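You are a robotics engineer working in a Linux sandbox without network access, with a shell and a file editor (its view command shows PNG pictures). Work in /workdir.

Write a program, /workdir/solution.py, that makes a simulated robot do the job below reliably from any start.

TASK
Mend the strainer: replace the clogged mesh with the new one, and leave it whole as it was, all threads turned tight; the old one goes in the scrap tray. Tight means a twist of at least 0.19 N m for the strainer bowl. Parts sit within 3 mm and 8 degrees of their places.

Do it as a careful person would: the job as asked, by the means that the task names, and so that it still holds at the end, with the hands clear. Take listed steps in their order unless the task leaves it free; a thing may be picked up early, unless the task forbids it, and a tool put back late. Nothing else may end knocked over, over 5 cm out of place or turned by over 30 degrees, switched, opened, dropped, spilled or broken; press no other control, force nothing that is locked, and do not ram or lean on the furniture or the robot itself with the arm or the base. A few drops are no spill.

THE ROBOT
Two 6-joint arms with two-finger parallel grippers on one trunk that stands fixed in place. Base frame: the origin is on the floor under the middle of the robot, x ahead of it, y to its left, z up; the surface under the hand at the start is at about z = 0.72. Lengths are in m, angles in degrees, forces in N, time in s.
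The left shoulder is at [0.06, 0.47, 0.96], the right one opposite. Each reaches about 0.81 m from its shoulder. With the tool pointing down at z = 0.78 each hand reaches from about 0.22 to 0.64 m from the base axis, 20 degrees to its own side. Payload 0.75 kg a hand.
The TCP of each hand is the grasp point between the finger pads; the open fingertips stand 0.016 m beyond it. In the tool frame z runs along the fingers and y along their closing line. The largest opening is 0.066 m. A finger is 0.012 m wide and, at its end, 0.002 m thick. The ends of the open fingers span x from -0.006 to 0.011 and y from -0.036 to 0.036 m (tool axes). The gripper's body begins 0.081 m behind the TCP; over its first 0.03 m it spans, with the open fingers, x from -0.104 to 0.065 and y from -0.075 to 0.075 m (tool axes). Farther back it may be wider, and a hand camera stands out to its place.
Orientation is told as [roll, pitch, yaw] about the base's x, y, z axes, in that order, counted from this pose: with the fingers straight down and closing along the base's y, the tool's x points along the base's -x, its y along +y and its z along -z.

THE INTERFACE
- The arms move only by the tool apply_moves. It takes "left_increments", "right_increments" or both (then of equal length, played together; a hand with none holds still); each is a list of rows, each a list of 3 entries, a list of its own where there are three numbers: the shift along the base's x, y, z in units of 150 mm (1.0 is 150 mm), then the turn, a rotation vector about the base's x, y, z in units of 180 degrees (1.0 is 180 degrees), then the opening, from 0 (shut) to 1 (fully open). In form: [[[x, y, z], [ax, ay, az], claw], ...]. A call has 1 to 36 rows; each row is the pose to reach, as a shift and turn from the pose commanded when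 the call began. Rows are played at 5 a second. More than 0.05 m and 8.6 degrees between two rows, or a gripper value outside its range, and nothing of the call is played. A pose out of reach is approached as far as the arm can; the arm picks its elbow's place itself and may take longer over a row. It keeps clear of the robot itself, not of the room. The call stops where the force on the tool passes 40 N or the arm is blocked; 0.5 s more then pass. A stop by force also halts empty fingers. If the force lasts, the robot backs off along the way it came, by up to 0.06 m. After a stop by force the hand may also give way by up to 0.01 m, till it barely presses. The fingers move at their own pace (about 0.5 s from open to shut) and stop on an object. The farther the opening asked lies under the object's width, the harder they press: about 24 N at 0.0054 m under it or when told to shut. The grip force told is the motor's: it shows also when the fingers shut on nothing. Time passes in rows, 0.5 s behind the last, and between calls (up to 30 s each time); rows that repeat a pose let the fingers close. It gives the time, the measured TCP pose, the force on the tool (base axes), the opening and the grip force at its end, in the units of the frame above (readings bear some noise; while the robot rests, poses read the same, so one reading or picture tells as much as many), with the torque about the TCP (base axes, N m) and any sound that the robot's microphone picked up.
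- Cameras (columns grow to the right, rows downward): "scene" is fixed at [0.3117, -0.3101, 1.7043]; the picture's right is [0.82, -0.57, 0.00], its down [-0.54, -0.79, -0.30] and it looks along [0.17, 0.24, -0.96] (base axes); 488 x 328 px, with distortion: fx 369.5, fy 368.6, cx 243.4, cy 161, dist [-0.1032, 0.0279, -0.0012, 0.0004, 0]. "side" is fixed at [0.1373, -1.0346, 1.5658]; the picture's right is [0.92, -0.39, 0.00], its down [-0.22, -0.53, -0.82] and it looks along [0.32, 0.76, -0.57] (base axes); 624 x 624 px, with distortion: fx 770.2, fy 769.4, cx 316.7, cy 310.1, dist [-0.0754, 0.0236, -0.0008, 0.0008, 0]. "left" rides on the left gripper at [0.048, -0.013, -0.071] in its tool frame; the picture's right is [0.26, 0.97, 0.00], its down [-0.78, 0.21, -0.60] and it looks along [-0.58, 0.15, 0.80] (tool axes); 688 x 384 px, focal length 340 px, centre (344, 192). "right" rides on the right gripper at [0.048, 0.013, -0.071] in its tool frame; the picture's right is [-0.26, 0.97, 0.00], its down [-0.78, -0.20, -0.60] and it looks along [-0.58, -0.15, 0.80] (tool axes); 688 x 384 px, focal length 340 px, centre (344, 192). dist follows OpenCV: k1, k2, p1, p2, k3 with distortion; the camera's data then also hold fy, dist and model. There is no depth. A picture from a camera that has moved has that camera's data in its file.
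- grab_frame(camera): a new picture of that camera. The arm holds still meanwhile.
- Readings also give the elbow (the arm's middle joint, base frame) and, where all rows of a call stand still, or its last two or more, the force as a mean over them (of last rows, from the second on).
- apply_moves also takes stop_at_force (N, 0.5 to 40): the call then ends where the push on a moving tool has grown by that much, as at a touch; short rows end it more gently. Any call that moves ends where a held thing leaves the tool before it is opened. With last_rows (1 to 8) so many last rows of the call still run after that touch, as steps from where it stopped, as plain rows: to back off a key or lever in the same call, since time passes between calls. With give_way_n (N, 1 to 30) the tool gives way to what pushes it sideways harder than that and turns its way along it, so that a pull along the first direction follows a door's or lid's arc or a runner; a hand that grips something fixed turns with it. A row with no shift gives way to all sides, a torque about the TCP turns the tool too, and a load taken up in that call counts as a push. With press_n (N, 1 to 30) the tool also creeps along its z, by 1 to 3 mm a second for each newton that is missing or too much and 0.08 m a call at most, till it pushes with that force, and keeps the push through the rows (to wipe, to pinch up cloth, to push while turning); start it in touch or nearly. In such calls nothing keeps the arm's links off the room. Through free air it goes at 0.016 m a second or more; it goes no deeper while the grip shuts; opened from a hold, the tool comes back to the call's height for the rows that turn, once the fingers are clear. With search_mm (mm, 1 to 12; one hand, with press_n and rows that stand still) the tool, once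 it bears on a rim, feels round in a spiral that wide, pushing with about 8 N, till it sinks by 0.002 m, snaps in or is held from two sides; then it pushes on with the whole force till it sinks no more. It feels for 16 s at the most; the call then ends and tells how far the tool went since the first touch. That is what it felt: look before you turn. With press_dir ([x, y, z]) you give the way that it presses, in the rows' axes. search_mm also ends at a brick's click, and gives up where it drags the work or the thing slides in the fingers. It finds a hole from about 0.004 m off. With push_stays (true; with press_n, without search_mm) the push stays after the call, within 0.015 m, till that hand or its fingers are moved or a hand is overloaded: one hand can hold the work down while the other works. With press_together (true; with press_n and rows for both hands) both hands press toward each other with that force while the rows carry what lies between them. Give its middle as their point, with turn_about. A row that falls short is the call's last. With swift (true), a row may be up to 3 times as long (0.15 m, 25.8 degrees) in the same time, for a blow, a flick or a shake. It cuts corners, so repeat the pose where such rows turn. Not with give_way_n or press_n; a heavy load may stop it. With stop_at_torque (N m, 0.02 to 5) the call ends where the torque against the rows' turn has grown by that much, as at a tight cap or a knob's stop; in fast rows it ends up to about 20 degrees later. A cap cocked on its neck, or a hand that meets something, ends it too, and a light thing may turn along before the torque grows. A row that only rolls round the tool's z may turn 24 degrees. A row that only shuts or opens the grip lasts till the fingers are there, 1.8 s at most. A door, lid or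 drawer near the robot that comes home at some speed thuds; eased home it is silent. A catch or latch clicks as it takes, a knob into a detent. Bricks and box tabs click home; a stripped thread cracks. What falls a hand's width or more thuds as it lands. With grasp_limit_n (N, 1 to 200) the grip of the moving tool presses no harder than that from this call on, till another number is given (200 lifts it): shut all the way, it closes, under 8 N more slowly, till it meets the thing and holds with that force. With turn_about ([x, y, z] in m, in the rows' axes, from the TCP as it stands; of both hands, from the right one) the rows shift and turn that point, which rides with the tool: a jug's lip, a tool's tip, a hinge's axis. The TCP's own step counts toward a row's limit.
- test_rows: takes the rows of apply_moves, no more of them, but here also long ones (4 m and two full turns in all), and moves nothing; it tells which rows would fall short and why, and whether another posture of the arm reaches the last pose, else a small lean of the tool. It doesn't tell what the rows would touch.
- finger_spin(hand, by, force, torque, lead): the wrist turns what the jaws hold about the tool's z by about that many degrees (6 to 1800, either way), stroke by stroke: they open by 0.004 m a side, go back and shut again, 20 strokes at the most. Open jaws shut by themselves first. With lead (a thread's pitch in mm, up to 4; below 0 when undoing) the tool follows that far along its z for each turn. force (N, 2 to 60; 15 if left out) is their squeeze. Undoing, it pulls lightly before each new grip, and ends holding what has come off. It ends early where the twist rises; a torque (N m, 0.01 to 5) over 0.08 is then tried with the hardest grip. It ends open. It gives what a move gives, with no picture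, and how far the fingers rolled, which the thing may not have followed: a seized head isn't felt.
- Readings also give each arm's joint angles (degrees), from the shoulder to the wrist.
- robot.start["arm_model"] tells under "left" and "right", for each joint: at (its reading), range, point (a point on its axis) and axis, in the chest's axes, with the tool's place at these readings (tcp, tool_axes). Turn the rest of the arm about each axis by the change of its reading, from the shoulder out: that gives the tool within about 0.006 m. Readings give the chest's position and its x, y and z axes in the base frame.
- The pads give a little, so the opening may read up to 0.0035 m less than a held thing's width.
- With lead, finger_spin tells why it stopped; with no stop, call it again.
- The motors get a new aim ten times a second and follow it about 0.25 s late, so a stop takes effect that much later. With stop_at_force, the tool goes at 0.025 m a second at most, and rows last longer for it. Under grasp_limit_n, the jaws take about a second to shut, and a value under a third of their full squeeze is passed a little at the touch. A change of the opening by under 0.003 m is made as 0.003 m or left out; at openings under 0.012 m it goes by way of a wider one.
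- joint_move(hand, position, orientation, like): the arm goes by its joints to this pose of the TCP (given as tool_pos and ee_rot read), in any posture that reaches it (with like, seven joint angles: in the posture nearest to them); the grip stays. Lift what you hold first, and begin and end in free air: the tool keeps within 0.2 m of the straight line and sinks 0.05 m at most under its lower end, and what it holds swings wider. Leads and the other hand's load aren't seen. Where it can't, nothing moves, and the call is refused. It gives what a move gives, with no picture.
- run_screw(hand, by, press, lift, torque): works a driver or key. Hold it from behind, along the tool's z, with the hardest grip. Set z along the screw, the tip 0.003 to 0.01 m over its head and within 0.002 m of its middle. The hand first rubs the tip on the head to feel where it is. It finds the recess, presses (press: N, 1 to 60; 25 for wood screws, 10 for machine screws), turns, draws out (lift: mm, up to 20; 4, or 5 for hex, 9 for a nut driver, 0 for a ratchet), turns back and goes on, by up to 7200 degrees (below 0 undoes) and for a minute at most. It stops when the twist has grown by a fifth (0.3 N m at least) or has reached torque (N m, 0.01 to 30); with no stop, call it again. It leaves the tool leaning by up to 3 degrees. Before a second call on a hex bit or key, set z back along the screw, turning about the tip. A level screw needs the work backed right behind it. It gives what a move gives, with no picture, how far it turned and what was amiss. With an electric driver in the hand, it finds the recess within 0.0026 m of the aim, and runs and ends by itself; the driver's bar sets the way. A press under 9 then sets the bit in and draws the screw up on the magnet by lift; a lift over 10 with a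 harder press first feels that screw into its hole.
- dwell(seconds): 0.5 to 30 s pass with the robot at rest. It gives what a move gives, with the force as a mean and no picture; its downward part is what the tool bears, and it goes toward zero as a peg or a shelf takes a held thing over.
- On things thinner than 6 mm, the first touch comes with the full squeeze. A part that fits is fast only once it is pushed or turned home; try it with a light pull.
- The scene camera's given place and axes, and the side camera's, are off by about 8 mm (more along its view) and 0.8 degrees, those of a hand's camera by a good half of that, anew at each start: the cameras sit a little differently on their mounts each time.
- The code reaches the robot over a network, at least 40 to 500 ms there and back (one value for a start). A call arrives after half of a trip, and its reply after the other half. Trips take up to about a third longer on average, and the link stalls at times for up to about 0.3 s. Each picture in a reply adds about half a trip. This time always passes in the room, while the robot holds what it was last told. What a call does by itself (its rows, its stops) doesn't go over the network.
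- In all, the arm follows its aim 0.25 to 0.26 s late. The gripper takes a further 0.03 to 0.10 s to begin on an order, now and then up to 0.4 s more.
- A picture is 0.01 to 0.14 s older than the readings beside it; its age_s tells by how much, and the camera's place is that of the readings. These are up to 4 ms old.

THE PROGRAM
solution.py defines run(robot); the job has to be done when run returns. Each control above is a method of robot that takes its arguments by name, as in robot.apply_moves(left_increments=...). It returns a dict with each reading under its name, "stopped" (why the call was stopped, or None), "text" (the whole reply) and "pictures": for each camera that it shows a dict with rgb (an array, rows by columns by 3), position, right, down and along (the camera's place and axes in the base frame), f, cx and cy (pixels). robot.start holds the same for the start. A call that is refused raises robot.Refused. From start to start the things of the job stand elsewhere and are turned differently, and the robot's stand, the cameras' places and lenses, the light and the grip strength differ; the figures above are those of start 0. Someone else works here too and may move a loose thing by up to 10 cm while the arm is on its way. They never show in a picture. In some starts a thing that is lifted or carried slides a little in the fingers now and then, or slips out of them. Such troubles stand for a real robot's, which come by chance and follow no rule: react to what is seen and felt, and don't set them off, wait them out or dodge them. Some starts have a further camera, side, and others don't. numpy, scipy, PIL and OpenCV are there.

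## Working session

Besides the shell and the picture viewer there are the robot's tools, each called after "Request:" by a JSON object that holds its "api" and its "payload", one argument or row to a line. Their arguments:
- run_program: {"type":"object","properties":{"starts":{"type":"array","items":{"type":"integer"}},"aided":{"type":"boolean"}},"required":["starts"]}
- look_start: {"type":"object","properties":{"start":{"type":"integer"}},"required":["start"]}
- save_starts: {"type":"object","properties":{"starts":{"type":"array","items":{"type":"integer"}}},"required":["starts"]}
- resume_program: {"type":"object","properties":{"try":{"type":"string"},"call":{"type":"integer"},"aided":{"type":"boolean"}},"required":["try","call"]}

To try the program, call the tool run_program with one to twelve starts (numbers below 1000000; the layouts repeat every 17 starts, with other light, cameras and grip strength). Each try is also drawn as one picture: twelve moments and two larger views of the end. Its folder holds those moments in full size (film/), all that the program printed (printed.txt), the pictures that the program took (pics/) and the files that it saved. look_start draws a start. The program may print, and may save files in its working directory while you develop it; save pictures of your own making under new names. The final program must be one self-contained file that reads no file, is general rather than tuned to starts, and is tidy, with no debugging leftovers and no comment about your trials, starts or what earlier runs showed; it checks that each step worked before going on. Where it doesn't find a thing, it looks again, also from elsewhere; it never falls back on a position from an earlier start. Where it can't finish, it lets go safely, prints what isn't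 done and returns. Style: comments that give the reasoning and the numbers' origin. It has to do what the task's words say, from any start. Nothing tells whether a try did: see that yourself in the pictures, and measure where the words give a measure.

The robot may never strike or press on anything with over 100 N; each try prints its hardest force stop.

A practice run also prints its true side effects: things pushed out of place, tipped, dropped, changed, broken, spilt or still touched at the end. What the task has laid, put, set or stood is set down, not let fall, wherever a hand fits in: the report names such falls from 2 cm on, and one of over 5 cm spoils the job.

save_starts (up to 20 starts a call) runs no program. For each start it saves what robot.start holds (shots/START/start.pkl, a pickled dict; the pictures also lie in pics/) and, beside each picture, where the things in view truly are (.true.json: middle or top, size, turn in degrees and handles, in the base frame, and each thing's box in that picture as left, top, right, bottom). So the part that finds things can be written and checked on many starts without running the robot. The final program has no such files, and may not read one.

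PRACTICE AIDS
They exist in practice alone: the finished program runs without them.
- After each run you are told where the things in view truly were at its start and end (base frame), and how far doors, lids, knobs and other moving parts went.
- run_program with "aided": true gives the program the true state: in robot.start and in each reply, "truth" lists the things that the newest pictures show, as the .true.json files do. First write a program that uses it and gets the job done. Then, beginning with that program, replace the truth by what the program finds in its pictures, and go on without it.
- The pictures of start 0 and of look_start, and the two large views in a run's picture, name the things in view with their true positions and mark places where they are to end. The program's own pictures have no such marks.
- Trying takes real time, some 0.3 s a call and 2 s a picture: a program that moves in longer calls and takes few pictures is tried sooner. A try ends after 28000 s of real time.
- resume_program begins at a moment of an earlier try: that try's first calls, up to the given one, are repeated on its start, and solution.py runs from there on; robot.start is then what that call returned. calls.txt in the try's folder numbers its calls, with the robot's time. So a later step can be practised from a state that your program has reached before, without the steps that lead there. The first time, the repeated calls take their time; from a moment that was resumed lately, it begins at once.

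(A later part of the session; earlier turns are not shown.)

```bash
cd /workdir; cat src/c_kit.py src/c_parts.py src/c_room.py
```

```text
# ---------------------------------------------------------------- the kit
# The kit frame has its origin under the strainer's axis, z as in the base frame and the
# board's long side along y. Sizes (m) were measured on the kit and in pictures of it.

TABLE_Z, BOARD_Z, PLATE_Z, NECK_Z = 0.72, 0.732, 0.744, 0.798
TRAY_Z, TRAY_RIM_Z = 0.736, 0.757
BOARD = (0.04, 0.0, 0.15, 0.37)                 # middle x, y; half sizes x, y
PLATE = (0.0, 0.0, 0.0596, 0.0848)
LABEL = (-0.0501, 0.0, 0.00684, 0.0554)
TRAY = (0.0, 0.0, 0.06, 0.07)
TABLE = (0.035, -0.03, 0.185, 0.49)             # from its front edge to the card and the next kit

# Colours beside the wood's (see colour_gap), with how far they spread in light and shade.
WOOD = (0.0, 0.0, 0.0), (0.7, 0.12, 0.14)
SLATE = (-0.4, -0.25, 0.35), (0.6, 0.12, 0.1)
RED = (-0.8, 0.76, 0.16), (0.7, 0.25, 0.25)

WOOD_TO_TABLE, WOOD_TO_SHADE = step_judge((0.58, 0.39, 0.27)), step_judge((0.82, 0.72, 0.67))
PLATE_TO_WOOD, LABEL_TO_PLATE = step_judge((-0.52, -0.33, -0.08)), step_judge((0.72, 0.62, 0.53))
FINGER_TO_REST = step_judge((-1.2, -1.1, -0.95))


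def rectangle(shape, eye, counts):
    """Points along a level rectangle, their tangents, and whether their side faces the eye."""
    x, y, half_x, half_y = shape
    corners = np.array([[-1, -1], [1, -1], [1, 1], [-1, 1], [-1, -1]]) * [half_x, half_y] + [x, y]
    points, tangents, facing = [], [], []
    for i in range(4):
        side, count = corners[i + 1] - corners[i], counts[i % 2]
        points += list(corners[i] + np.outer((np.arange(count) + 0.5) / count, side))
        tangents += [np.r_[unit(side), 0]] * count
        facing += [(eye[:2] - corners[i]) @ [side[1], -side[0]] > 0] * count
    return np.array(points), np.array(tangents), np.array(facing)


def level_pose(x, y, yaw):
    return frame([x, y, 0], rotation(UP * yaw))


def board_edges(eye):
    """The board's edges as seen from the eye: points, tangents and judges."""
    points, tangents, facing = rectangle(BOARD, eye, (40, 100))
    return (np.c_[points, np.full(len(points), BOARD_Z)], tangents,
            np.where(facing, WOOD_TO_SHADE, WOOD_TO_TABLE))


def stand_edges(eye):
    """The same for the stand's plate and its label, in the stand's own frame."""
    plate, plate_along, facing = rectangle(PLATE, eye, (30, 42))
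    label, label_along, _ = rectangle(LABEL, eye, (4, 28))
    # Where a side of the plate shows, it is that side's foot that meets the wood.
    heights = np.r_[np.where(facing, BOARD_Z, PLATE_Z), np.full(len(label), PLATE_Z + 0.0003)]
    return (np.c_[np.vstack([plate, label]), heights], np.vstack([plate_along, label_along]),
            np.repeat([PLATE_TO_WOOD, LABEL_TO_PLATE], [len(plate), len(label)]))


def ring(radius, z, count=24):
    turn = np.arange(count) * 2 * np.pi / count
    return np.c_[radius * np.cos(turn), radius * np.sin(turn), np.full(count, z)]


def cylinder(radius, bottom, top):
    return np.vstack([ring(radius, z) for z in np.linspace(bottom, top, int((top - bottom) / 0.015) + 2)])


def box(*spans):
    return np.stack(np.meshgrid(*spans), -1).reshape(-1, 3)


def body_solids():
    """The strainer's brass body: its pipe along y and its upright neck."""
    return [cylinder(0.019, -0.084, 0.084)[:, [0, 2, 1]] + UP * 0.765, cylinder(0.028, PLATE_Z, NECK_Z)]


def finger_corners(opening, side):
    """The corners of a finger's outline as the hand camera sees it, in the tool frame."""
    corners = np.array([[-0.01734, 0.00431, -0.0293], [-0.00141, 0, 0.0157], [0.00831, 0, 0.0157],
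                        [0.00831, 0.00235, 0.0157], [0.01662, 0.01885, -0.0243]])
    return (corners + [0, opening / 2, 0]) * [1, side, 1]


def finger_edges(opening):
    points, tangents = [], []
    for side in (1, -1):
        corners = finger_corners(opening, side)
        for first, count, margin in ((0, 30, 0.03), (1, 12, 0.12), (3, 30, 0.03)):
            edge = corners[first + 1] - corners[first]
            points += list(corners[first] + np.outer(np.linspace(margin, 1 - margin, count), edge))
            tangents += [-side * edge] * count
    return np.array(points), np.array(tangents)


def finger_solids(opening):
    """Hulls that hold each finger as far back as the camera sees it."""
    hull = np.array([[-0.002, 0, 0.016], [0.009, 0, 0.016], [0.009, 0.003, 0.016], [-0.029, 0.007, -0.06],
                     [0.025, 0.007, -0.06], [0.025, 0.035, -0.06], [-0.029, 0.035, -0.06]])
    return [(hull + [0, opening / 2, 0]) * [1, side, 1] for side in (1, -1)]


def hand_solids(opening):
    """The fingers, the gripper's body as the robot's data give it, and the camera's housing."""
    return finger_solids(opening) + [box((-0.104, 0.065), (-0.075, 0.075), (-0.2, -0.081)),
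                                     box((0.03, 0.068), (-0.03, 0.03), (-0.09, -0.059))]


# ---------------------------------------------------------------- the loose parts
# A part's frame has its origin in the middle of its foot and z along its axis.

GLASS = (-0.75, -0.2, 0.22), (1.0, 0.5, 0.5)


def colour_judge(colour, spread):
    """For the outline of a part of known colour, before whatever lies behind it."""
    def judge(inner, outer):
        contrast = np.linalg.norm(inner - outer, axis=-1)
        return likeness(inner, colour, spread) * contrast / (contrast + 0.15)
    return judge


def bore_judge(colour, spread):
    """For the mouth of a tube: dark inside, with the tube's own colour around it."""
    def judge(inner, outer):
        darker = np.clip((outer - inner).mean(-1) - 0.15, 0, None)
        return likeness(outer, colour, spread) * darker / (darker + 0.15)
    return judge


def daylight_judge(inner, outer):
    """For an opening at the far end of a dark bore."""
    brighter = np.clip((inner - outer).mean(-1) - 0.15, 0, None)
    return (outer[..., 1] < -0.6) * brighter / (brighter + 0.15)


def glass_judge(inner, outer):
    """Glass draws what lies behind it toward its own grey-green, be that brighter or darker."""
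    nearer = np.sqrt(colour_gap(outer, *GLASS)) - np.sqrt(colour_gap(inner, *GLASS))
    return np.clip(nearer - 0.03, 0, None) / (np.abs(nearer) + 0.1)


def pierces(eye, points, radius, bottom, top):
    """Whether the rays from the eye through the points meet an upright cylinder."""
    ray = points - eye
    ends = (np.array([[bottom], [top]]) - eye[2]) / ray[:, 2]
    nearest = np.clip(-(ray[:, :2] @ eye[:2]) / (ray[:, :2] ** 2).sum(1), ends.min(0), ends.max(0))
    return np.linalg.norm(eye[:2] + nearest[:, None] * ray[:, :2], axis=1) < radius


class Part:
    """A round part: its shape, its look, how it is held and where it sits in the strainer.

    stack: its cylinders (radius, bottom, top). holds: (height of the pads, width) when it stands
    and when it lies. seat: the height of its foot when it is in, and as it begins to enter.
    tilts: the angles at which it can lie.
    """

    def __init__(self, name, stack, holds, seat, colour=None, bore=0.0, tilts=(90,)):
        self.name, self.stack, self.holds, self.bore = name, stack, holds, bore
        self.seat, self.rim = seat
        self.radius, self.height = max(piece[0] for piece in stack), stack[-1][2]
        self.cloud = np.vstack([cylinder(*piece) for piece in stack])
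        self.judge = colour_judge(*colour) if colour else glass_judge
        self.bore_judge = bore_judge(*colour) if bore else None
        # A plain cylinder looks the same end for end, but its length calls for finer steps.
        self.rests = [(0, 0)] + [(tilt, yaw) for tilt in tilts
                                 for yaw in (range(0, 180, 10) if len(stack) == 1 else range(0, 360, 30))]

    def middle(self, pose):
        return apply(pose, UP * self.height / 2)

    def posed(self, middle, tilt, yaw):
        axes = rotation(UP * np.radians(yaw)) @ rotation([0, np.radians(tilt), 0])
        return frame(middle - axes[:, 2] * self.height / 2, axes)

    def resting(self, spot, tilt, yaw):
        """The pose in which it touches the ground, with its middle over this spot of it."""
        pose = self.posed(spot, tilt, yaw)
        return shifted(pose, UP * (spot[2] - apply(pose, self.cloud)[:, 2].min()))

    def edges(self, eye, count, held=False):
        """Points, tangents and judges of the outline seen from the eye, `count` to a full circle."""
        circle, distance = ring(1, 0, count), np.hypot(*eye[:2])
        around = np.cross(UP, circle)
        points, tangents, judges = [], [], []
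        for piece in self.stack:
            radius, bottom, top = piece
            front, lines, ways = circle @ eye > radius, [], []
            for z, outward in ((bottom, -1), (top, 1)):
                rim = front != ((eye[2] - z) * outward > 0)
                lines.append(radius * circle[rim] + z * UP)
                ways.append(around[rim])
            length = (top - bottom) * distance / np.linalg.norm(eye - UP * top)
            steps = int(length * count / (2 * np.pi * radius) + 0.5) * (distance > radius)
            for turn in np.arctan2(eye[1], eye[0]) + np.array([-1, 1]) * np.arccos(min(1, radius / distance)):
                heights = bottom + (top - bottom) * (np.arange(steps) + 0.5) / max(steps, 1)
                lines.append([radius * np.cos(turn), radius * np.sin(turn), 0] + np.outer(heights, UP))
                ways.append(np.tile(UP, (steps, 1)))
            lines, ways = np.vstack(lines), np.vstack(ways)
            ways *= np.sign((np.cross(lines - eye, ways) * (lines - UP * (bottom + top) / 2)).sum(1))[:, None]
            bare = np.ones(len(lines), bool)
            for other in set(self.stack) - {piece}:
                bare &= ~pierces(eye, lines, *other)
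            points.append(lines[bare])
            tangents.append(ways[bare])
            judges += [self.judge] * bare.sum()
        for z, outward in ((0, -1), (self.height, 1)):
            if self.bore and unit(eye - z * UP)[2] * outward > 0.5:
                points.append(self.bore * circle + z * UP)
                tangents.append(outward * around)
                judges += [self.bore_judge] * count
                if held:
                    # The far mouth, seen through the near one, tells where a held tube points.
                    far = self.bore * circle + (self.height - z) * UP
                    through = pierces(eye, far, 0.9 * self.bore, z, z)
                    points.append(far[through])
                    tangents.append(outward * around[through])
                    judges += [daylight_judge] * through.sum()
        return np.vstack(points), np.vstack(tangents), np.array(judges)

    def fit(self, view, placed, prior, floor=0.0, held=False):
        """Fit the pose placed(x) to the part's outline in the view; below `floor` it is sunk in."""
        eye = view.pose[:3, 3]

        def model(x):
            pose = placed(x)
            points, tangents, judges = self.edges(apply(np.linalg.inv(pose), eye), 48, held)
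            outer = apply(pose, points)
            pixels = view.project(outer)
            # What is nearer to the camera than 0.065 m stands in front of the fingers.
            near = (np.linalg.norm(outer - eye, axis=1) < 0.065) | (judges == daylight_judge)
            seen = (view.shows(pixels) | near & view.contains(pixels)) & (outer[:, 2] > floor)
            normals = view.normals(outer, tangents @ pose[:3, :3].T)
            return lambda y: view.project(apply(placed(y), points[seen])), normals[seen], judges[seen]

        # Facets and chamfers make an outline unsure by 0.3 mm, which nearby is more than a pixel.
        top = apply(placed(np.zeros(len(prior))), UP * self.height)
        fit = EdgeFit(view, model, prior, max(1.0, 0.0003 * view.focal[0] / np.linalg.norm(top - eye)))
        fit.pose = placed(fit.x)
        # The merit is the share of the outline found. Its worst side counts extra, since a
        # corner or a strip of something else matches on two sides only.
        whole = len(self.edges(apply(np.linalg.inv(fit.pose), eye), 48)[0])
        sides = [fit.good[side].mean() for side in ring(1, 0, 8)[:, :2] @ fit.normals.T > 0.7 if side.sum() > 4]
        fit.merit = 0.7 * fit.good.sum() / max(len(fit.good), (0.4 if held else 0.6) * whole) + 0.3 * min(sides, default=0)
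        return fit

    def track(self, view, pose, doubt, floor=0.0):
        """Fit the part near a pose at which it rests; `doubt` holds the spread across and in height."""
        lies, middle = abs(pose[2, 2]) < 0.9, self.middle(pose)
        return self.fit(view, lambda x: shifted(turned(pose, lies * (x[3] * pose[:3, 1] + x[4] * UP), middle), x[:3]),
                        [doubt[0], doubt[0], doubt[1], 0.06, 0.15], floor)

    def right_way_round(self, view, pose):
        """The bowl's outline is the same end for end, but its foot wears a dark collar."""
        if self.judge is not glass_judge:
            return pose
        eye = apply(np.linalg.inv(pose), view.pose[:3, 3])
        front = ring(self.radius, 0)[np.argsort(-ring(1, 0) @ eye)[:5]]
        pixels = view.project(apply(pose, [front + UP * 0.006, front + UP * (self.height - 0.006)]))
        foot, top = np.median(view.colours(sample(view.image, pixels))[..., 1], 1)
        foot_seen, top_seen = view.shows(pixels).all(1)
        swap = top < foot - 0.4 if foot_seen and top_seen else top < -1.2 if top_seen else foot_seen and foot > -0.9
        return turned(pose, np.pi * pose[:3, 1], self.middle(pose)) if swap else pose

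    def search(self, view, ground):
        """The best fit of the part anywhere in the view, standing or lying on ground(), or None."""
        answers = {judge: view.answers(judge) for judge in (self.judge, self.bore_judge) if judge}
        # The outline is worked out once for a cell of 32 px, and slid over it in steps of 4 px.
        shifts = np.stack(np.meshgrid(*[np.arange(-14, 16, 4)] * 2), -1).reshape(-1, 1, 2)
        cells = np.stack(np.meshgrid(*[np.arange(16, size, 32) for size in view.hidden.shape[::-1]]), -1).reshape(-1, 2)
        cells = cells[(view.ray(cells)[:, 2] < -0.4) & view.shows(cells + shifts).any(0)]
        guesses = []
        for tilt, yaw in self.rests:
            rise = self.middle(self.resting(np.zeros(3), tilt, yaw))[2]
            spots = view.on_level(cells, BOARD_Z + rise)
            on_table = within(TABLE, np.eye(4), spots)
            for cell, level in zip(cells[on_table], ground(spots[on_table]) + rise):
                pose = self.posed(view.on_level(cell, level), tilt, yaw)
                points, tangents, judges = self.edges(apply(np.linalg.inv(pose), view.pose[:3, 3]), 24)
                normals = view.normals(apply(pose, points), tangents @ pose[:3, :3].T)
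                way = np.round(np.arctan2(normals[:, 1], normals[:, 0]) * 8 / np.pi).astype(int) % 16
                pixels = view.project(apply(pose, points)) + shifts
                shown = view.shows(pixels)
                x, y = np.where(shown[..., None], pixels.round(), 0).astype(int).transpose(2, 0, 1)
                found = sum(answer[way, y, x] * (judges == judge) for judge, answer in answers.items())
                score = (found * shown).sum(1) / np.maximum(shown.sum(1), 0.7 * len(points))
                guesses.append((score.max(), view.on_level(cell + shifts[score.argmax(), 0], level), tilt, yaw))
        fits = []
        for score, middle, tilt, yaw in sorted(guesses, key=lambda guess: -guess[0])[:16]:
            fit = self.track(view, self.resting(np.r_[middle[:2], ground(middle)], tilt, yaw), (0.003, 0.002))
            fit.merit, fit.pose = (2 * fit.merit + score) / 3, self.right_way_round(view, fit.pose)
            fits.append(fit)
        return max(fits, key=lambda fit: fit.merit, default=None)


MESH = dict(stack=((0.0144, 0.0, 0.0658),), holds=((0.034, 0.0277),) * 2, seat=(0.782, NECK_Z), bore=0.0118)
OLD_MESH = Part("clogged mesh", colour=((-0.8, 0.3, -0.15), (0.5, 0.18, 0.25)), **MESH)
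NEW_MESH = Part("new mesh", colour=((-0.25, -0.13, 0.24), (0.55, 0.08, 0.1)), **MESH)
# The plug is held by its knob, and by its flange when it lies.
PLUG = Part("plug", ((0.0115, 0.0, 0.0087), (0.0159, 0.0087, 0.0108), (0.007, 0.0108, 0.025)),
            ((0.022, 0.0136), (0.0098, 0.031)), (0.840, 0.848), ((-0.6, -0.55, 0.74), (0.6, 0.2, 0.2)), tilts=(58, 122))
# The bowl's seat is where it rests on its thread; three turns of 2 mm take it down from there.
BOWL = Part("bowl", ((0.0245, 0.0, 0.0884),), ((0.052, 0.0482),) * 2, (0.7925, NECK_Z))
PITCH, BOWL_TIGHT_Z = 0.002, 0.7865


# ---------------------------------------------------------------- what stands where

def level_grid(middle, half, step):
    """Points on a level, as a picture whose rows run along x."""
    x, y = (np.arange(-round(size / step), round(size / step) + 1) * step for size in half)
    return np.stack(np.meshgrid(x, y, [0.0], indexing="ij"), -1)[:, :, 0] + middle


def within(shape, pose, points, margin=0.0):
    """Whether the points lie over a rectangle that stands at this pose."""
    return (np.abs(apply(np.linalg.inv(pose), points)[..., :2] - shape[:2]) < np.add(shape[2:], margin)).all(-1)


def match_level(view, middle, half, yaws, patches):
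    """The pose within `half` of `middle` at which coloured rectangles best cover their colours.

    patches: (rectangle, colour, weight). Returns the pose, and for the first patch the area
    (m2) in view that has its colour, less the area that has not.
    """
    size = np.hypot(*np.add(np.abs(patches[0][0][:2]), patches[0][0][2:]))
    grid, around = level_grid(middle, np.add(half, size), 0.004), level_grid(np.zeros(3), (size, size), 0.004)
    pixels = view.project(grid)
    colours = view.colours(sample(view.image, pixels))
    votes = [((2 * likeness(colours, *colour) - 1) * view.shows(pixels)).astype(np.float32) for _, colour, _ in patches]
    best = (-np.inf, None, None)
    for yaw in yaws:
        areas = [cv2.matchTemplate(vote, within(shape, level_pose(0, 0, yaw), around).astype(np.float32), cv2.TM_CCORR)
                 for vote, (shape, _, _) in zip(votes, patches)]
        spots = grid[len(around) // 2:, len(around) // 2:][:areas[0].shape[0], :areas[0].shape[1]]
        # Of places that fit equally well, as when only a corner is in view, the nearest wins.
        score = sum(area * patch[2] for area, patch in zip(areas, patches)) - 100 * np.linalg.norm(spots - middle, axis=2)
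        at = np.unravel_index(score.argmax(), score.shape)
        if score[at] > best[0]:
            best = (score[at], level_pose(*spots[at][:2], yaw), areas[0][at] * 0.004 ** 2)
    return best[1:]


class Bench:
    """What is known of the things on the table, in the kit frame."""

    def __init__(self):
        self.stand, self.tray = np.eye(4), None
        # The loose parts as last seen; a part in the hand is not among them.
        self.poses = {OLD_MESH: frame(UP * OLD_MESH.seat), PLUG: frame(UP * PLUG.seat), BOWL: frame(UP * BOWL_TIGHT_Z)}
        self.spots = level_grid(np.r_[BOARD[:2], BOARD_Z], BOARD[2:], 0.002)
        self.bare = np.zeros(self.spots.shape[:2], bool)

    def axis(self, z):
        return self.stand[:3, 3] + z * UP

    def on_strainer(self, part):
        pose = self.poses.get(part)
        return pose is not None and np.linalg.norm((pose - self.stand)[:2, 3]) < 0.015 and pose[2, 2] > 0.9

    def move_stand(self, stand):
        for part in filter(self.on_strainer, list(self.poses)):
            self.poses[part] = shifted(self.poses[part], (stand - self.stand)[:3, 3])
        self.stand = stand

    def ground(self, points):
        """The height of what lies under the points."""
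        in_tray = self.tray is not None and within(TRAY, self.tray, points)
        return np.select([within(PLATE, self.stand, points), in_tray, within(BOARD, np.eye(4), points)],
                         [PLATE_Z, TRAY_Z, BOARD_Z], TABLE_Z)

    def solids(self, without=None):
        return ([apply(self.stand, solid) for solid in body_solids()]
                + [apply(pose, part.cloud) for part, pose in self.poses.items() if part is not without])

    def obstacles(self, without=None):
        """Points on all that a hand or its load could run into, the card behind the board included."""
        card = level_grid([0.22, 0, 0.95], (0, 0.2), 0.02).reshape(-1, 3)
        rims = [(PLATE, self.stand, PLATE_Z)] + [(TRAY, self.tray, TRAY_RIM_Z)] * (self.tray is not None)
        return np.vstack(self.solids(without) + [card] + [
            apply(pose, np.c_[rectangle(shape, UP, (24, 30))[0], np.full(108, z)]) for shape, pose, z in rims])

    def headroom(self, solids, margin, without=None):
        """A function of the hand's pose: how far it must rise for the solids to clear all things."""
        cloud, corners = self.obstacles(without), np.vstack(solids)
        hulls = [np.unique(ConvexHull(solid).equations.round(5), axis=0) for solid in solids]

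        def rise(pose):
            low = apply(pose, corners)
            need = (self.ground(low) - low[:, 2]).max()
            near = cloud[np.linalg.norm((cloud - pose[:3, 3])[:, :2], axis=1) < 0.25] - pose[:3, 3]
            for planes in hulls:
                # A point is inside the hull for the rises between those at which it crosses its faces.
                normals = planes[:, :3] @ pose[:3, :3].T
                upward = normals[:, 2] > -1e-6
                crossing = (near @ normals.T + planes[:, 3] - margin) / np.where(upward, normals[:, 2] + 2e-6, normals[:, 2])
                enters, leaves = crossing[:, upward].max(1), crossing[:, ~upward].min(1)
                need = leaves[enters < leaves].max(initial=need)
            return need
        return rise

    def note_bare_wood(self, view):
        """Mark the spots that show plain wood: of its colour, and without the outline of a peg."""
        pixels = view.project(self.spots)
        colours = view.colours(sample(cv2.GaussianBlur(view.image, (0, 0), 1.0), pixels))
        rough = cv2.morphologyEx(colours, cv2.MORPH_GRADIENT, np.ones((3, 3))).max(2) > 0.2
        self.bare |= view.shows(pixels) & (colour_gap(colours, *WOOD) < 2) & ~rough

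    def free_spots(self, part, near, radius):
        """Spots on the board with room for a part of this radius, the best first."""
        room = 0.002 * cv2.distanceTransform(np.pad(self.bare, 1).astype(np.uint8), cv2.DIST_L2, 5)[1:-1, 1:-1]
        spots, room = self.spots[::8, ::8].reshape(-1, 3), room[::8, ::8].ravel()
        apart = np.linalg.norm(spots[:, None, :2] - self.obstacles(part)[:, :2], axis=2).min(1)
        free = (room > radius + 0.008) & (apart > radius + 0.015) & (self.ground(spots) == BOARD_Z)
        # Best is a short way, with elbow room, and not by the front edge, where things would roll off.
        cost = (np.linalg.norm((spots - near)[:, :2], axis=1) + 2 * np.clip(radius + 0.04 - apart, 0, None)
                + np.clip(-spots[:, 0], 0, None))
        return list(spots[free][np.argsort(cost[free])][:40])
```

```bash
cd /workdir; cat src/d_arm.py
```

```text
# ---------------------------------------------------------------- an arm

JOINTS = [0, 1, 3, 4, 5, 6]      # the readings' third joint is a dummy
FULL_OPENING = 0.066
# The joints' ranges less a few degrees; the wrist's bend also keeps 15 degrees from straight.
LOWEST, HIGHEST = np.radians([-170, -100, 6, -168, 15, -168]), np.radians([170, 66, 170, 168, 122, 168])
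# Shoulder to wrist, for work and in passing; nearer the full 0.606 m the arm gets stiff and jerky.
WRIST_REACH, LONGEST_REACH = 0.585, 0.596
# A joint rests behind its command by its sag plus its friction. Both (degrees; waist, shoulder,
# elbow, three of the wrist) were measured moving either way, and so was the lag per N m.
SAG = np.radians([0, -1.1, -0.3, 0, 0, 0])
LAG_RISING = np.radians([0.13, 0.82, 0.48, 0.15, 0.15, 0.2])
LAG_FALLING = np.radians([-0.13, -1.35, -0.62, -0.15, -0.15, -0.2])
LAG_DOUBT = np.radians([0.12, 0.45, 0.35, 0.15, 0.2, 0.2])
LAG_PER_TORQUE = np.radians([0.5, 0.68, 0.6])
# Spread of the errors between motor readings and the true pose: six joint zeros (2 to 6 degrees
# at the hand in all), the hand on its flange, the board as first seen from afar, and the stand
# on the board (x, y, yaw).
ERROR_SPREAD = np.r_[[0.015] * 3, [0.045] * 3, [0.002] * 3, [0.006] * 3,
                     0.014, 0.014, 0.004, 0.005, 0.005, 0.02, 0.002, 0.002, 0.02]
UPSET_SPREAD = np.r_[[0.0] * 6, [0.003] * 3, [0.008] * 3, 0.005, 0.005, 0, 0, 0, 0.02, 0.015, 0.015, 0.15]
FLANGE, KIT, STAND = slice(6, 12), slice(12, 18), slice(18, 21)


class Arm:
    """One arm, steered in the kit frame by the true pose that its own camera tells."""

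    def __init__(self, robot, name):
        self.robot, self.name, self.side = robot, name, 1 if name == "left" else -1
        start, model = robot.start, robot.start["arm_model"][name]
        chest = frame(start["chest position"], np.array(start["chest axes"]).T)
        self.zero = np.radians(model["at"])[JOINTS]
        self.joint_axes = unit(np.array(model["axis"])[JOINTS] @ chest[:3, :3].T)
        self.joint_points = apply(chest, np.array(model["point"])[JOINTS])
        self.zero_pose = chest @ frame(model["tcp"], Rotation.from_matrix(np.array(model["tool_axes"]).T).as_matrix())
        self.into_kit = np.eye(4)
        self.errors, self.covariance = np.zeros(len(ERROR_SPREAD)), np.diag(ERROR_SPREAD ** 2)
        self.claw, self.last_look, self.astray = 1.0, None, True
        self.sag, self.rising, self.falling = SAG, LAG_RISING, LAG_FALLING
        self.take_reading(start)
        picture = start["pictures"][name]
        self.given_mount = np.linalg.inv(self.read_pose(start)) @ View.given_pose(picture)
        self.mount, self.mount_share, self.wood = self.given_mount, 0.0, View(picture).wood
        self.find_mount(picture)

    # ---- kinematics

    def chain(self, angles):
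        """The tool's pose in the base frame, and the joints' axes and points, at these angles."""
        axes, points, moved = np.empty((6, 3)), np.empty((6, 3)), np.eye(4)
        for i in range(6):
            axes[i], points[i] = moved[:3, :3] @ self.joint_axes[i], apply(moved, self.joint_points[i])
            turn = rotation(axes[i] * (angles[i] - self.zero[i]))
            moved = frame(points[i] - turn @ points[i], turn) @ moved
        return moved @ self.zero_pose, axes, points

    def solve(self, pose, angles, damping=1e-3):
        """The joint angles for a base-frame pose, searched from the given ones."""
        for _ in range(40):
            now, axes, points = self.chain(angles)
            jacobian = np.c_[np.cross(axes, now[:3, 3] - points), axes].T
            step = np.linalg.solve(jacobian.T @ jacobian + damping ** 2 * np.eye(6), jacobian.T @ gap(now, pose))
            angles = angles + step * min(1, 0.2 / (np.abs(step).max() + 1e-12))
            if np.abs(step).max() < 1e-4:
                break
        return angles

    def true_pose(self, angles, errors=None):
        errors = self.errors if errors is None else errors
        return twist(errors[KIT]) @ self.into_kit @ self.chain(angles + errors[:6])[0] @ twist(errors[FLANGE])

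    def angles_for(self, pose, angles):
        outer = np.linalg.inv(twist(self.errors[KIT]) @ self.into_kit)
        flange = outer @ pose @ np.linalg.inv(twist(self.errors[FLANGE]))
        return self.solve(flange, angles + self.errors[:6]) - self.errors[:6]

    @property
    def pose(self):
        return self.true_pose(self.angles)

    @property
    def shoulder(self):
        return apply(twist(self.errors[KIT]) @ self.into_kit, self.joint_points[1])

    def heading(self, point):
        away = (point - self.shoulder)[:2]
        return np.degrees(np.arctan2(away[1], away[0]))

    def roll(self, pose):
        """How far the hand is turned about the upright, counted from its heading."""
        return wrapped(np.degrees(np.arctan2(-pose[0, 1], pose[1, 1])) - self.heading(self.wrist(pose)))

    def wrist(self, pose):
        return apply(pose @ np.linalg.inv(self.zero_pose @ twist(self.errors[FLANGE])), self.joint_points[4])

    def stretch(self, pose):
        return np.linalg.norm(self.wrist(pose) - self.shoulder)

    def drawn_in(self, pose, reach=WRIST_REACH):
        """The pose, moved toward the shoulder as far as it takes to reach it."""
        while self.stretch(pose) > reach:
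            pose = shifted(pose, 0.002 * unit((self.shoulder - self.wrist(pose)) * [1, 1, 0]))
        return pose

    def posture(self, pose):
        """The joint angles for a pose, with the elbow up and the wrist bent down."""
        heading = self.heading(self.wrist(pose)) - np.degrees(rotvec(self.into_kit[:3, :3])[2])
        return self.angles_for(pose, np.radians([-self.side * heading, 30, 50, 0, 90, self.side * self.roll(pose)]))

    def reaches(self, pose):
        if self.stretch(pose) > WRIST_REACH:
            return False
        angles = self.posture(pose)
        return ((LOWEST < angles) & (angles < HIGHEST)).all() and np.abs(gap(self.true_pose(angles), pose)).max() < 1e-3

    # ---- readings

    def read_pose(self, reply):
        axes = Rotation.from_euler("xyz", reply[self.name + "_ee_rot"], degrees=True).as_matrix()
        return frame(reply[self.name + "_tool_pos"], axes @ tool_axes(0))

    def take_reading(self, reply, aim=None):
        """Note a reply. `aim` holds the joint angles last commanded; after a stop they are reckoned."""
        self.reply = reply
        rounded = np.radians(reply[self.name + "_joint angles"])[JOINTS]
        self.angles = self.solve(self.read_pose(reply), rounded, damping=0.02)
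        self.opening = reply[self.name + "_gripper_width"]
        self.force = np.array(reply.get(self.name + "_mean force", reply[self.name + "_contact_force"]))
        # In free air the force is only what the first three motors spend on friction.
        _, axes, points = self.chain(self.angles)
        self.torques = -np.cross(axes[:3], points[4] - points[:3]) @ self.force
        self.aim = self.angles + self.sag + np.r_[LAG_PER_TORQUE * self.torques, 0, 0, 0] if aim is None else aim
        return reply

    # ---- moving

    def play(self, aims, **options):
        """Command these joint angles, one set a row."""
        for first in range(0, len(aims), 36):
            origin, batch = self.chain(self.aim)[0], aims[first:first + 36]
            steps = [gap(origin, self.chain(aim)[0]) for aim in batch]
            rows = [[list(step[:3] / 0.15), list(step[3:] / np.pi), self.claw] for step in steps]
            reply = self.robot.apply_moves(**{self.name + "_increments": rows}, **options)
            self.take_reading(reply, None if reply["stopped"] else batch[-1])
            if reply["stopped"]:
                self.astray = True
                break
        return reply

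    def follow(self, poses, free=True, **options):
        """Go through these true poses, one a row, each joint led by its lag."""
        angles, way, aims = self.angles, np.zeros(6), [self.aim]
        lag = self.sag + np.clip(self.aim - angles - self.sag, self.falling, self.rising)
        for pose in poses:
            goal = self.angles_for(pose, angles)
            # A joint that need hardly move (under 0.04 degrees) is left where it sticks.
            pull = np.clip(np.abs(goal - angles) / np.radians(0.04) - 0.5, 0, 1)
            lag = lag + pull * (self.sag + np.where(goal > angles, self.rising, self.falling) - lag)
            way = np.where(pull > 0.5, np.sign(goal - angles), way)
            angles = goal
            step = gap(self.chain(aims[-1])[0], self.chain(angles + lag)[0])
            parts = int(max(np.linalg.norm(step[:3]) / 0.045, np.degrees(np.linalg.norm(step[3:])) / 8.3)) + 1
            aims += list(np.linspace(aims[-1], angles + lag, parts + 1)[1:])
        # The rows are smoothed, since a joint that is stopped short swings on and sticks there.
        rows = aims[:1]
        while len(rows) < len(aims) or np.abs(rows[-1] - aims[-1]).max() > np.radians(0.2):
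            rows.append((rows[-1] + aims[min(len(rows), len(aims) - 1)]) / 2)
        # A joint under load creeps on (0.5 mm a second), so the last rows take the lead off again.
        rest = angles + self.sag + (self.rising + self.falling) / 2
        reply = self.play(rows[1:] + aims[-1:] * 3 + [rest] * 2, **options)
        if free and not reply["stopped"]:
            self.learn_lag(angles, way)
        return reply

    def learn_lag(self, goal, way):
        """After a move through free air: better what is known of the joints' friction and sag."""
        short = 0.5 * np.clip(goal - self.angles, -0.006, 0.006)
        self.rising = np.clip(self.rising + short * (way > 0), LAG_RISING - LAG_DOUBT, LAG_RISING + LAG_DOUBT)
        self.falling = np.clip(self.falling + short * (way < 0), LAG_FALLING - LAG_DOUBT, LAG_FALLING + LAG_DOUBT)
        sag = np.r_[(self.aim - self.angles)[:3] - LAG_PER_TORQUE * self.torques, 0, 0, 0]
        self.sag = self.sag + 0.3 * np.clip(sag - self.sag, -0.008, 0.008)

    def wake(self):
        """A move by the joints, 0.02 m up, after which the commanded pose is known again."""
        pose = self.chain(self.angles_for(self.drawn_in(shifted(self.pose, 0.02 * UP)), self.angles))[0]
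        turn = Rotation.from_matrix(pose[:3, :3] @ tool_axes(0)).as_euler("xyz", degrees=True)
        reply = self.robot.joint_move(hand=self.name, position=list(pose[:3, 3]), orientation=list(turn),
                                      like=self.reply[self.name + "_joint angles"])
        self.take_reading(reply, self.solve(pose, self.angles))
        self.astray = False

    def line(self, start, end, pace):
        step = gap(start, end)
        count = int(max(np.linalg.norm(step[:3]) / pace, np.degrees(np.linalg.norm(step[3:])) / 5)) + 1
        return [nudged(start, step * k / count) for k in range(1, count + 1)]

    def move(self, *poses, pace=0.02, **options):
        path = [self.pose]
        for pose in poses:
            path += self.line(path[-1], pose, pace)
        return self.follow(path[1:], **options)

    def settle(self, pose, **options):
        """Move, and again while friction leaves the hand more than 0.8 mm off."""
        for _ in range(4):
            reply = self.move(pose, pace=0.006, **options)
            if reply["stopped"] or np.linalg.norm(gap(pose, self.pose)[:3]) < 0.0008:
                break
        return reply

    def route(self, end, rise):
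        """Poses from here to the end that keep rise(pose) at or under zero: up, over and down."""
        start, first, last = self.pose, self.angles, self.posture(end)
        length = np.linalg.norm((end - start)[:3, 3])
        shares = np.linspace(0, 1, int(max(length / 0.012, np.abs(last - first)[3:].max() / 0.12)) + 2)
        # Between the ends the hand is turned as its joints would have it, which keeps them in range.
        poses = [self.drawn_in(frame((start + share * (end - start))[:3, 3], self.true_pose(first + share * (last - first))[:3, :3]),
                               LONGEST_REACH) for share in shares]
        levels = np.array([pose[2, 3] for pose in poses])
        heights = levels + np.clip([rise(pose) for pose in poses], 0, None)
        # No dips, and slopes of 45 degrees at most, since the arm rounds corners off.
        heights = np.minimum(np.maximum.accumulate(heights), np.maximum.accumulate(heights[::-1])[::-1])
        apart = np.abs(shares - shares[:, None]) * length
        heights = (heights - np.clip(apart - 0.015, 0, None)).max(1, where=heights > levels + 1e-4, initial=0).clip(levels)
        return [self.drawn_in(shifted(pose, UP * lift), LONGEST_REACH) for pose, lift in zip(poses, heights - levels)]

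    def set_claw(self, claw):
        self.claw = claw
        return self.play([self.aim] * 3)

    # ---- seeing

    def picture(self):
        return self.robot.grab_frame(camera=self.name)["pictures"][self.name]

    def find_mount(self, picture):
        """The camera's true place on the hand (up to 15 mm off), from the open fingers' outline."""
        view = View(picture, self.given_mount)
        points, tangents = finger_edges(self.opening)
        fit = EdgeFit(view, lambda x: (lambda y: view.project(points, nudged(view.pose, y)),
                                       view.normals(points, tangents, nudged(view.pose, x)),
                                       np.full(len(points), FINGER_TO_REST)), [0.005] * 6)
        if fit.good.mean() > self.mount_share:
            self.mount, self.mount_share = nudged(view.pose, fit.x), fit.good.mean()

    def doubt_kit(self, stand, board):
        """Stand and board lie loose: after a hand has worked on them they may have slid this far."""
        self.covariance[STAND, STAND] += np.diag([stand, stand, 15 * stand]) ** 2
        self.covariance[KIT, KIT] += np.diag([board, board, 0, 0, 0, 5 * board]) ** 2

    def fit_kit(self, view, covariance):
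        """Fit the edges of board and stand; gives the fit, and the errors and their covariance after it."""
        effect = slopes(lambda e: np.r_[gap(view.pose, self.true_pose(self.angles, e) @ self.mount), e[STAND]],
                        self.errors)
        prior = effect @ covariance @ effect.T
        board = board_edges(view.pose[:3, 3])
        stand = stand_edges(apply(np.linalg.inv(level_pose(*self.errors[STAND])), view.pose[:3, 3]))

        def outline(x):
            placed = level_pose(*(self.errors[STAND] + x[6:]))
            return (np.vstack([board[0], apply(placed, stand[0])]), np.vstack([board[1], stand[1] @ placed[:3, :3].T]),
                    nudged(view.pose, x))

        def model(x):
            seen = view.shows(view.project(*outline(x)[::2]))
            return (lambda y: view.project(*outline(y)[::2])[seen], view.normals(*outline(x))[seen],
                    np.r_[board[2], stand[2]][seen])

        fit = EdgeFit(view, model, prior)
        of_stand = (fit.judges == PLATE_TO_WOOD) | (fit.judges == LABEL_TO_PLATE)
        fit.stand_hits = fit.good[of_stand].sum()
        fit.sound = fit.good.sum() >= 12 and all(fit.good[kind].mean() > 0.6 for kind in (of_stand, ~of_stand) if kind.sum() > 20)
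        gain = covariance @ effect.T @ np.linalg.inv(prior)
        return fit, self.errors + gain @ fit.x, covariance - gain @ (prior - fit.covariance) @ gain.T

    def look(self, solids):
        """Take a picture, and correct the arm's errors by the edges of board and stand in it."""
        picture = self.picture()
        if self.last_look is None:
            self.find_mount(picture)
        else:
            # What the error model leaves (about 1 mm, 0.15 degrees) changes with the posture.
            moved = min(1.0, 0.2 + np.abs(self.angles - self.last_look).max() / 0.2)
            self.covariance[FLANGE, FLANGE] += moved * np.diag([0.001] * 3 + [0.0025] * 3) ** 2
        view = View(picture, self.pose @ self.mount, self.wood)
        fingers = lambda: [apply(self.pose, finger) for finger in finger_solids(self.opening)]
        view.hide(fingers() + solids)
        view.fit, errors, covariance = self.fit_kit(view, self.covariance)
        if not view.fit.sound and len(view.fit.good) > 50:
            # Enough is in view but does not fit: something has slid, so search more widely.
            view.fit, errors, covariance = self.fit_kit(view, self.covariance + np.diag(UPSET_SPREAD ** 2))
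        if view.fit.sound:
            self.errors, self.covariance, self.last_look = errors, covariance, self.angles
            view.pose = self.pose @ self.mount
        pixels = view.project(level_grid(np.r_[BOARD[:2], BOARD_Z], BOARD[2:], 0.01))
        rgb = sample(view.image, pixels)[view.shows(pixels)]
        rgb = rgb[colour_gap(view.colours(rgb), *WOOD) < 6]
        if len(rgb) > 30:
            view.wood = self.wood = np.median(rgb, 0)
        view.hide(fingers())
        return view
```

```bash
cd /workdir; sed -n 1,270p src/e_job.py
```

```text
# ---------------------------------------------------------------- the job

PAD = np.array([0.003, 0.0, 0.008])     # the middle of the finger pads, in the tool frame
# Rolled nearly half round, the hand carries its camera on the far side, so that the camera
# looks down on the work even where the fingers lean forward to gain reach.
FLIPPED = 160
ROLLS = (FLIPPED, 130, -FLIPPED, -130, 100, -100)
UPRIGHT_ROLLS = ROLLS + (65, -65, 30, -30, 0)
LEANS = range(0, -49, -6)
SEEN, SURELY_SEEN = 0.45, 0.66          # a fit's merit where a part is expected, and anywhere else
# The thread runs free for about 1100 degrees; then the twist grows by 0.016 N m a degree. The
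# wrist's reading of it wavers by 0.05 N m, and the bowl would roll out of the jaws at 0.75 N m.
FREE_TURN, UNDO_TURN, TIGHT_TWIST = 1040, 1300, 0.30


class Mishap(Exception):
    """Something did not go as planned, and the step has to begin afresh."""


def tilt_of(pose):
    return angle_between(pose[:3, 2], UP)


def grip_pose(height, lean):
    """The tool in a part's frame, with the pads at this height on its axis."""
    return frame(UP * height, tool_axes(0, lean)) @ frame(-PAD)


class Job:
    def __init__(self, robot):
        self.robot, self.bench = robot, Bench()
        self.arms = [Arm(robot, "right"), Arm(robot, "left")]
        self.arm = None                 # the arm at work; the other one rests at the side
        self.part = self.held = None    # the part in the hand, and its pose in the tool frame
        self.width, self.last_seen = 0.0, np.zeros(3)

    # ---- getting about

    def load(self):
        """The part in the hand, as solids in the tool frame."""
        return [apply(self.held, self.part.cloud)] if self.part else []

    def check(self, reply):
        if self.part and self.arm.opening < self.width - 0.004:
            raise Mishap(f"the {self.part.name} slipped out of the fingers")
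        if reply["stopped"]:
            raise Mishap(reply["stopped"])

    def travel(self, end):
        """Take the empty hand over everything to the end pose."""
        arm = self.arm
        headroom = self.bench.headroom(hand_solids(FULL_OPENING), 0.025)
        # It also stays over the height of a standing bowl, as things may have been moved unseen.
        path = arm.route(end, lambda pose: max(headroom(pose), BOARD_Z + BOWL.height + 0.04 - pose[2, 3]))
        if path[0][2, 3] > arm.pose[2, 3] + 0.005:
            self.check(arm.move(path[0], pace=0.012))
        if arm.astray:
            arm.wake()
        self.check(arm.move(*path[1:], end))

    def rest(self):
        if self.arm:
            arm = self.arm
            spot = arm.shoulder + arm.into_kit[:3, :3] @ [0.25, 0.03 * arm.side, 0.03]
            self.travel(frame(spot, tool_axes(arm.heading(spot) + FLIPPED * arm.side)))
        self.arm = None

    def use(self, arm):
        if arm is not self.arm:
            self.rest()
            self.arm = arm
            arm.errors[STAND] = np.r_[self.bench.stand[:2, 3], rotvec(self.bench.stand[:3, :3])[2]]
            arm.doubt_kit(0.001, 0.001)

    def nearest_arms(self, point):
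        return sorted(self.arms, key=lambda arm: np.linalg.norm(arm.shoulder - point))

    # ---- seeing

    def look(self):
        arm = self.arm
        view = arm.look(self.bench.solids() + [apply(arm.pose, solid) for solid in self.load()])
        self.bench.move_stand(level_pose(*arm.errors[STAND]))
        return view

    def survey(self, spot, arm=None, distance=0.28):
        """Look down on a spot, with the part of the picture that the fingers leave free."""
        self.use(arm or self.nearest_arms(spot)[0])
        arm = self.arm
        axes = tool_axes(arm.heading(spot) + FLIPPED * arm.side, -30)
        eye = spot - distance * axes @ unit(np.array([-0.38, 0, 1]))
        self.travel(arm.drawn_in(frame(eye, axes) @ frame(-arm.mount[:3, 3])))
        view = self.look()
        if view.fit.sound:
            self.bench.note_bare_wood(view)
        return view

    def surveys(self, near):
        """Views of a place, and then of all the table, the nearer places first."""
        yield self.survey(near)
        spots = [np.array([x, y, BOARD_Z]) for x in (-0.07, 0.04, 0.15) for y in (-0.42, -0.27, -0.12, 0.12, 0.27, 0.4)]
        for spot in sorted(spots, key=lambda spot: np.linalg.norm(spot - near) + 0.2 * (spot[1] * near[1] < 0)):
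            yield self.survey(spot)

    def find_kit(self):
        """Place the kit frame from a fixed camera, and set each arm's errors by a first look."""
        for self.arm in self.arms:
            self.arm.wake()
            spot = self.arm.shoulder + [0.25, 0.03 * self.arm.side, 0.03]
            self.check(self.arm.move(*self.arm.route(frame(spot, tool_axes(FLIPPED * self.arm.side)), lambda pose: 0)))
        self.arm = None
        for camera in sorted({"scene", "side"} & set(self.robot.start["pictures"])):
            view = View(self.robot.grab_frame(camera=camera)["pictures"][camera])
            kit, area = match_level(view, np.array([0.5, 0, BOARD_Z]), (0.25, 0.35), np.radians(np.arange(-44, 45, 2)),
                                    [(BOARD, WOOD, 1), (PLATE, SLATE, 1)])
            if area > 0.02:
                break
        else:
            raise Trouble("the kit's board is not to be seen")
        for arm in self.arms:
            arm.into_kit = np.linalg.inv(kit)
        for arm in self.nearest_arms(np.zeros(3))[::-1]:
            views = (self.survey(np.array([x, 0.12 * arm.side, BOARD_Z]), arm, 0.32) for x in (0.03, -0.03, 0.09))
            if not any(view.fit.sound and view.fit.stand_hits > 25 for view in views):
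                raise Trouble(f"the {arm.name} camera does not make out the strainer's stand")
            for x in (0.1, -0.02):
                view = self.survey(np.array([x, 0.2 * arm.side, BOARD_Z]), arm)
                if self.bench.tray is None:
                    self.see_tray(view)
                if NEW_MESH not in self.bench.poses:
                    self.search(NEW_MESH, view)

    def see_tray(self, view):
        """Look for the red tray: within 0.12 m of where it was, or else anywhere on the board."""
        old = self.bench.tray
        middle, half = (np.r_[BOARD[:2], 0], BOARD[2:]) if old is None else (old[:3, 3], (0.12, 0.12))
        view.hide([apply(self.arm.pose, solid) for solid in finger_solids(self.arm.opening) + self.load()])
        tray, area = match_level(view, middle + UP * 0.75, half, np.radians(np.arange(-90, 90, 6)), [(TRAY, RED, 1)])
        if area > 0.003:
            self.bench.tray = tray
        return area > 0.003

    def track(self, part, view):
        """Whether the part is where it was thought to be; its pose is bettered if so."""
        pose, seated = self.bench.poses[part], self.bench.on_strainer(part)
        fit = part.track(view, pose, (0.002, 0.004) if seated else (0.005, 0.002), NECK_Z * seated)
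        if fit.merit > SEEN:
            self.bench.poses[part] = fit.pose
        return fit.merit > SEEN

    def search(self, part, view):
        """Whether the part stands or lies anywhere in the view, off the strainer."""
        view.hide([apply(self.arm.pose, finger) for finger in finger_solids(self.arm.opening)]
                  + self.bench.solids(part) + [cylinder(0.017, NECK_Z, 0.865) + self.bench.axis(0)])
        fit = part.search(view, self.bench.ground)
        if fit and fit.merit > SURELY_SEEN:
            self.bench.poses[part] = fit.pose
        return fit and fit.merit > SURELY_SEEN

    def find(self, part, near):
        """Look for a part where it was, on the strainer and all over the table."""
        for view in self.surveys(np.r_[near[:2], BOARD_Z]):
            if part in self.bench.poses and self.track(part, view) or self.search(part, view):
                return
            if self.may_sit(part) and view.shows(view.project(self.bench.axis(part.seat + part.height))):
                fit = part.track(view, frame(self.bench.axis(part.seat + 0.003)), (0.002, 0.005), NECK_Z)
                if fit.merit > SURELY_SEEN:
                    self.bench.poses[part] = fit.pose
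                    return
        raise Trouble(f"the {part.name} is nowhere to be seen")

    def may_sit(self, part):
        """Whether the strainer is in a state to have this part on top."""
        others = [other for other in self.bench.poses if other is not part and self.bench.on_strainer(other)]
        return len(others) == {PLUG: 1, BOWL: 2}.get(part, 0)

    def feel(self, view):
        """Measure how the part lies in the fingers; returns how far its foot has slid."""
        part, pose = self.part, self.arm.pose
        before, pad = pose @ self.held, apply(pose, PAD)
        floor = NECK_Z * (np.linalg.norm((before - self.bench.stand)[:2, 3]) < 0.015)
        down = unit(UP - pose[2, 1] * pose[:3, 1])
        across = np.cross(pose[:3, 1], down)
        # The flat pads let it slide down, along them and turn about their closing line; the
        # other ways are only the camera's own error.
        placed = lambda x: shifted(turned(before, x[3] * pose[:3, 1] + x[4] * across, pad),
                                   x[0] * down + x[1] * across + x[2] * pose[:3, 1])
        still = part.fit(view, placed, [0.002, 0.0015, 0.0004, 0.012, 0.004], floor, True)
        slid = part.fit(view, placed, [0.009, 0.003, 0.0004, 0.06, 0.004], floor, True)
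        fit = slid if slid.merit > still.merit + 0.05 else still
        if fit.merit > 0.3:
            self.held = np.linalg.inv(pose) @ fit.pose
        return np.linalg.norm((pose @ self.held - before)[:3, 3])

    # ---- planning

    def fits(self, arm, tool, *rises):
        """Whether the arm can go straight down to this pose from the heights that `rises` ask for."""
        if arm.stretch(tool) > WRIST_REACH or rises[0](tool) > 0:
            return False
        return arm.reaches(tool) and arm.stretch(shifted(tool, UP * max(rises[1](tool), 0))) <= WRIST_REACH

    def stances(self, part, arm):
        """Ways to take a part: (cost, its pose, the grip's lean on it, the tilt to set it down at)."""
        pose = self.bench.poses[part]
        middle, tilt = part.middle(pose), tilt_of(pose)
        if tilt < 25:
            return [(k - lean, part.posed(middle, 0, arm.heading(middle) + roll * arm.side), lean, 0)
                    for lean in LEANS for k, roll in enumerate(ROLLS if lean else UPRIGHT_ROLLS)]
        toward = np.degrees(np.arctan2(pose[1, 2], pose[0, 2]))
        yaws = range(0, 360, 45) if tilt > 155 else (toward, toward + 180) if part.bore else (toward,)
        stances = []
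        for yaw in yaws:
            for sign in (-1, 1):
                stance = part.posed(middle, sign * tilt, yaw + 90 - 90 * sign)
                # Taken with the fingers slanting from its top end, and set down with the opposite
                # slant, it comes up by 90 degrees.
                for slant in (45, 40, 50):
                    lean = sign * (tilt - slant)
                    stances.append((5 * sign, stance, lean, sign * max(0, abs(lean) - 90 + slant)))
                # Failing that, it is laid down again, turned so that it can be taken that way.
                stances += [(100 + abs(slant), stance, sign * (tilt - slant), sign * tilt) for slant in (0, 20, -20, 35)]
        return stances

    def placing(self, arm, part, held, spots, tilt, roll):
        """A pose for the part on the first of the spots that the hand can set it down on."""
        load, hand = [apply(held, part.cloud)], hand_solids(FULL_OPENING)
        rises = self.bench.headroom(hand, 0.005, part), self.bench.headroom(hand + load, 0.012, part)
        # What stays lying gets its top end toward the shoulder; otherwise the roll changes least.
        rolls = ((0, 25, -25) if tilt < 0 else (FLIPPED, -FLIPPED)) if abs(tilt) > 50 else UPRIGHT_ROLLS
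        rolls = sorted((arm.side * each for each in rolls), key=lambda each: abs(each - roll))
        for spot in spots:
            for each in rolls:
                pose = part.resting(spot, tilt, arm.heading(spot) + each)
                if self.fits(arm, shifted(pose, 0.002 * UP) @ np.linalg.inv(held), *rises):
                    return pose
        return None

    def plan(self, part, spots):
        """Choose the arm and the grip that serve both to take the part and to set it down."""
        pose, hand = self.bench.poses[part], hand_solids(FULL_OPENING)
        lies = tilt_of(pose) >= 25
        height, self.width = part.holds[int(lies)]
        beside = self.bench.headroom(hand, 0.004, part)
        ways = [(cost + 7 * k, arm, *way) for k, arm in enumerate(self.nearest_arms((pose[:3, 3] + spots[0]) / 2))
                for cost, *way in self.stances(part, arm)]
        for _, arm, stance, lean, tilt in sorted(ways, key=lambda way: way[0]):
            grip = grip_pose(height, lean)
            if arm.stretch(stance @ grip) > WRIST_REACH:
                continue
            above = self.bench.headroom(hand + [apply(np.linalg.inv(grip), part.cloud)], 0.012, part)
            if self.fits(arm, stance @ grip, beside, above) and self.placing(
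                    arm, part, np.linalg.inv(grip), spots, tilt, arm.roll(stance @ grip)) is not None:
                self.bench.poses[part] = stance
                return arm, grip, tilt
        raise Trouble(f"no hand gets at the {part.name} where it is, and to where it has to go")

    # ---- carrying

    def above(self, part, tool):
        """The pose over this one at which the fingertips are 0.012 m higher than the part."""
        top = apply(self.bench.poses[part], part.cloud)[:, 2].max()
        tips = apply(tool, np.vstack(finger_solids(FULL_OPENING)))[:, 2].min()
        return self.arm.drawn_in(shifted(tool, UP * (top + 0.012 - tips)), LONGEST_REACH)

    def approach(self, part, grip):
        """Bring the open fingers round the part, having seen from just above that it is there."""
        tool = lambda: self.bench.poses[part] @ grip
        self.travel(self.above(part, tool()))
        for _ in range(3):
```

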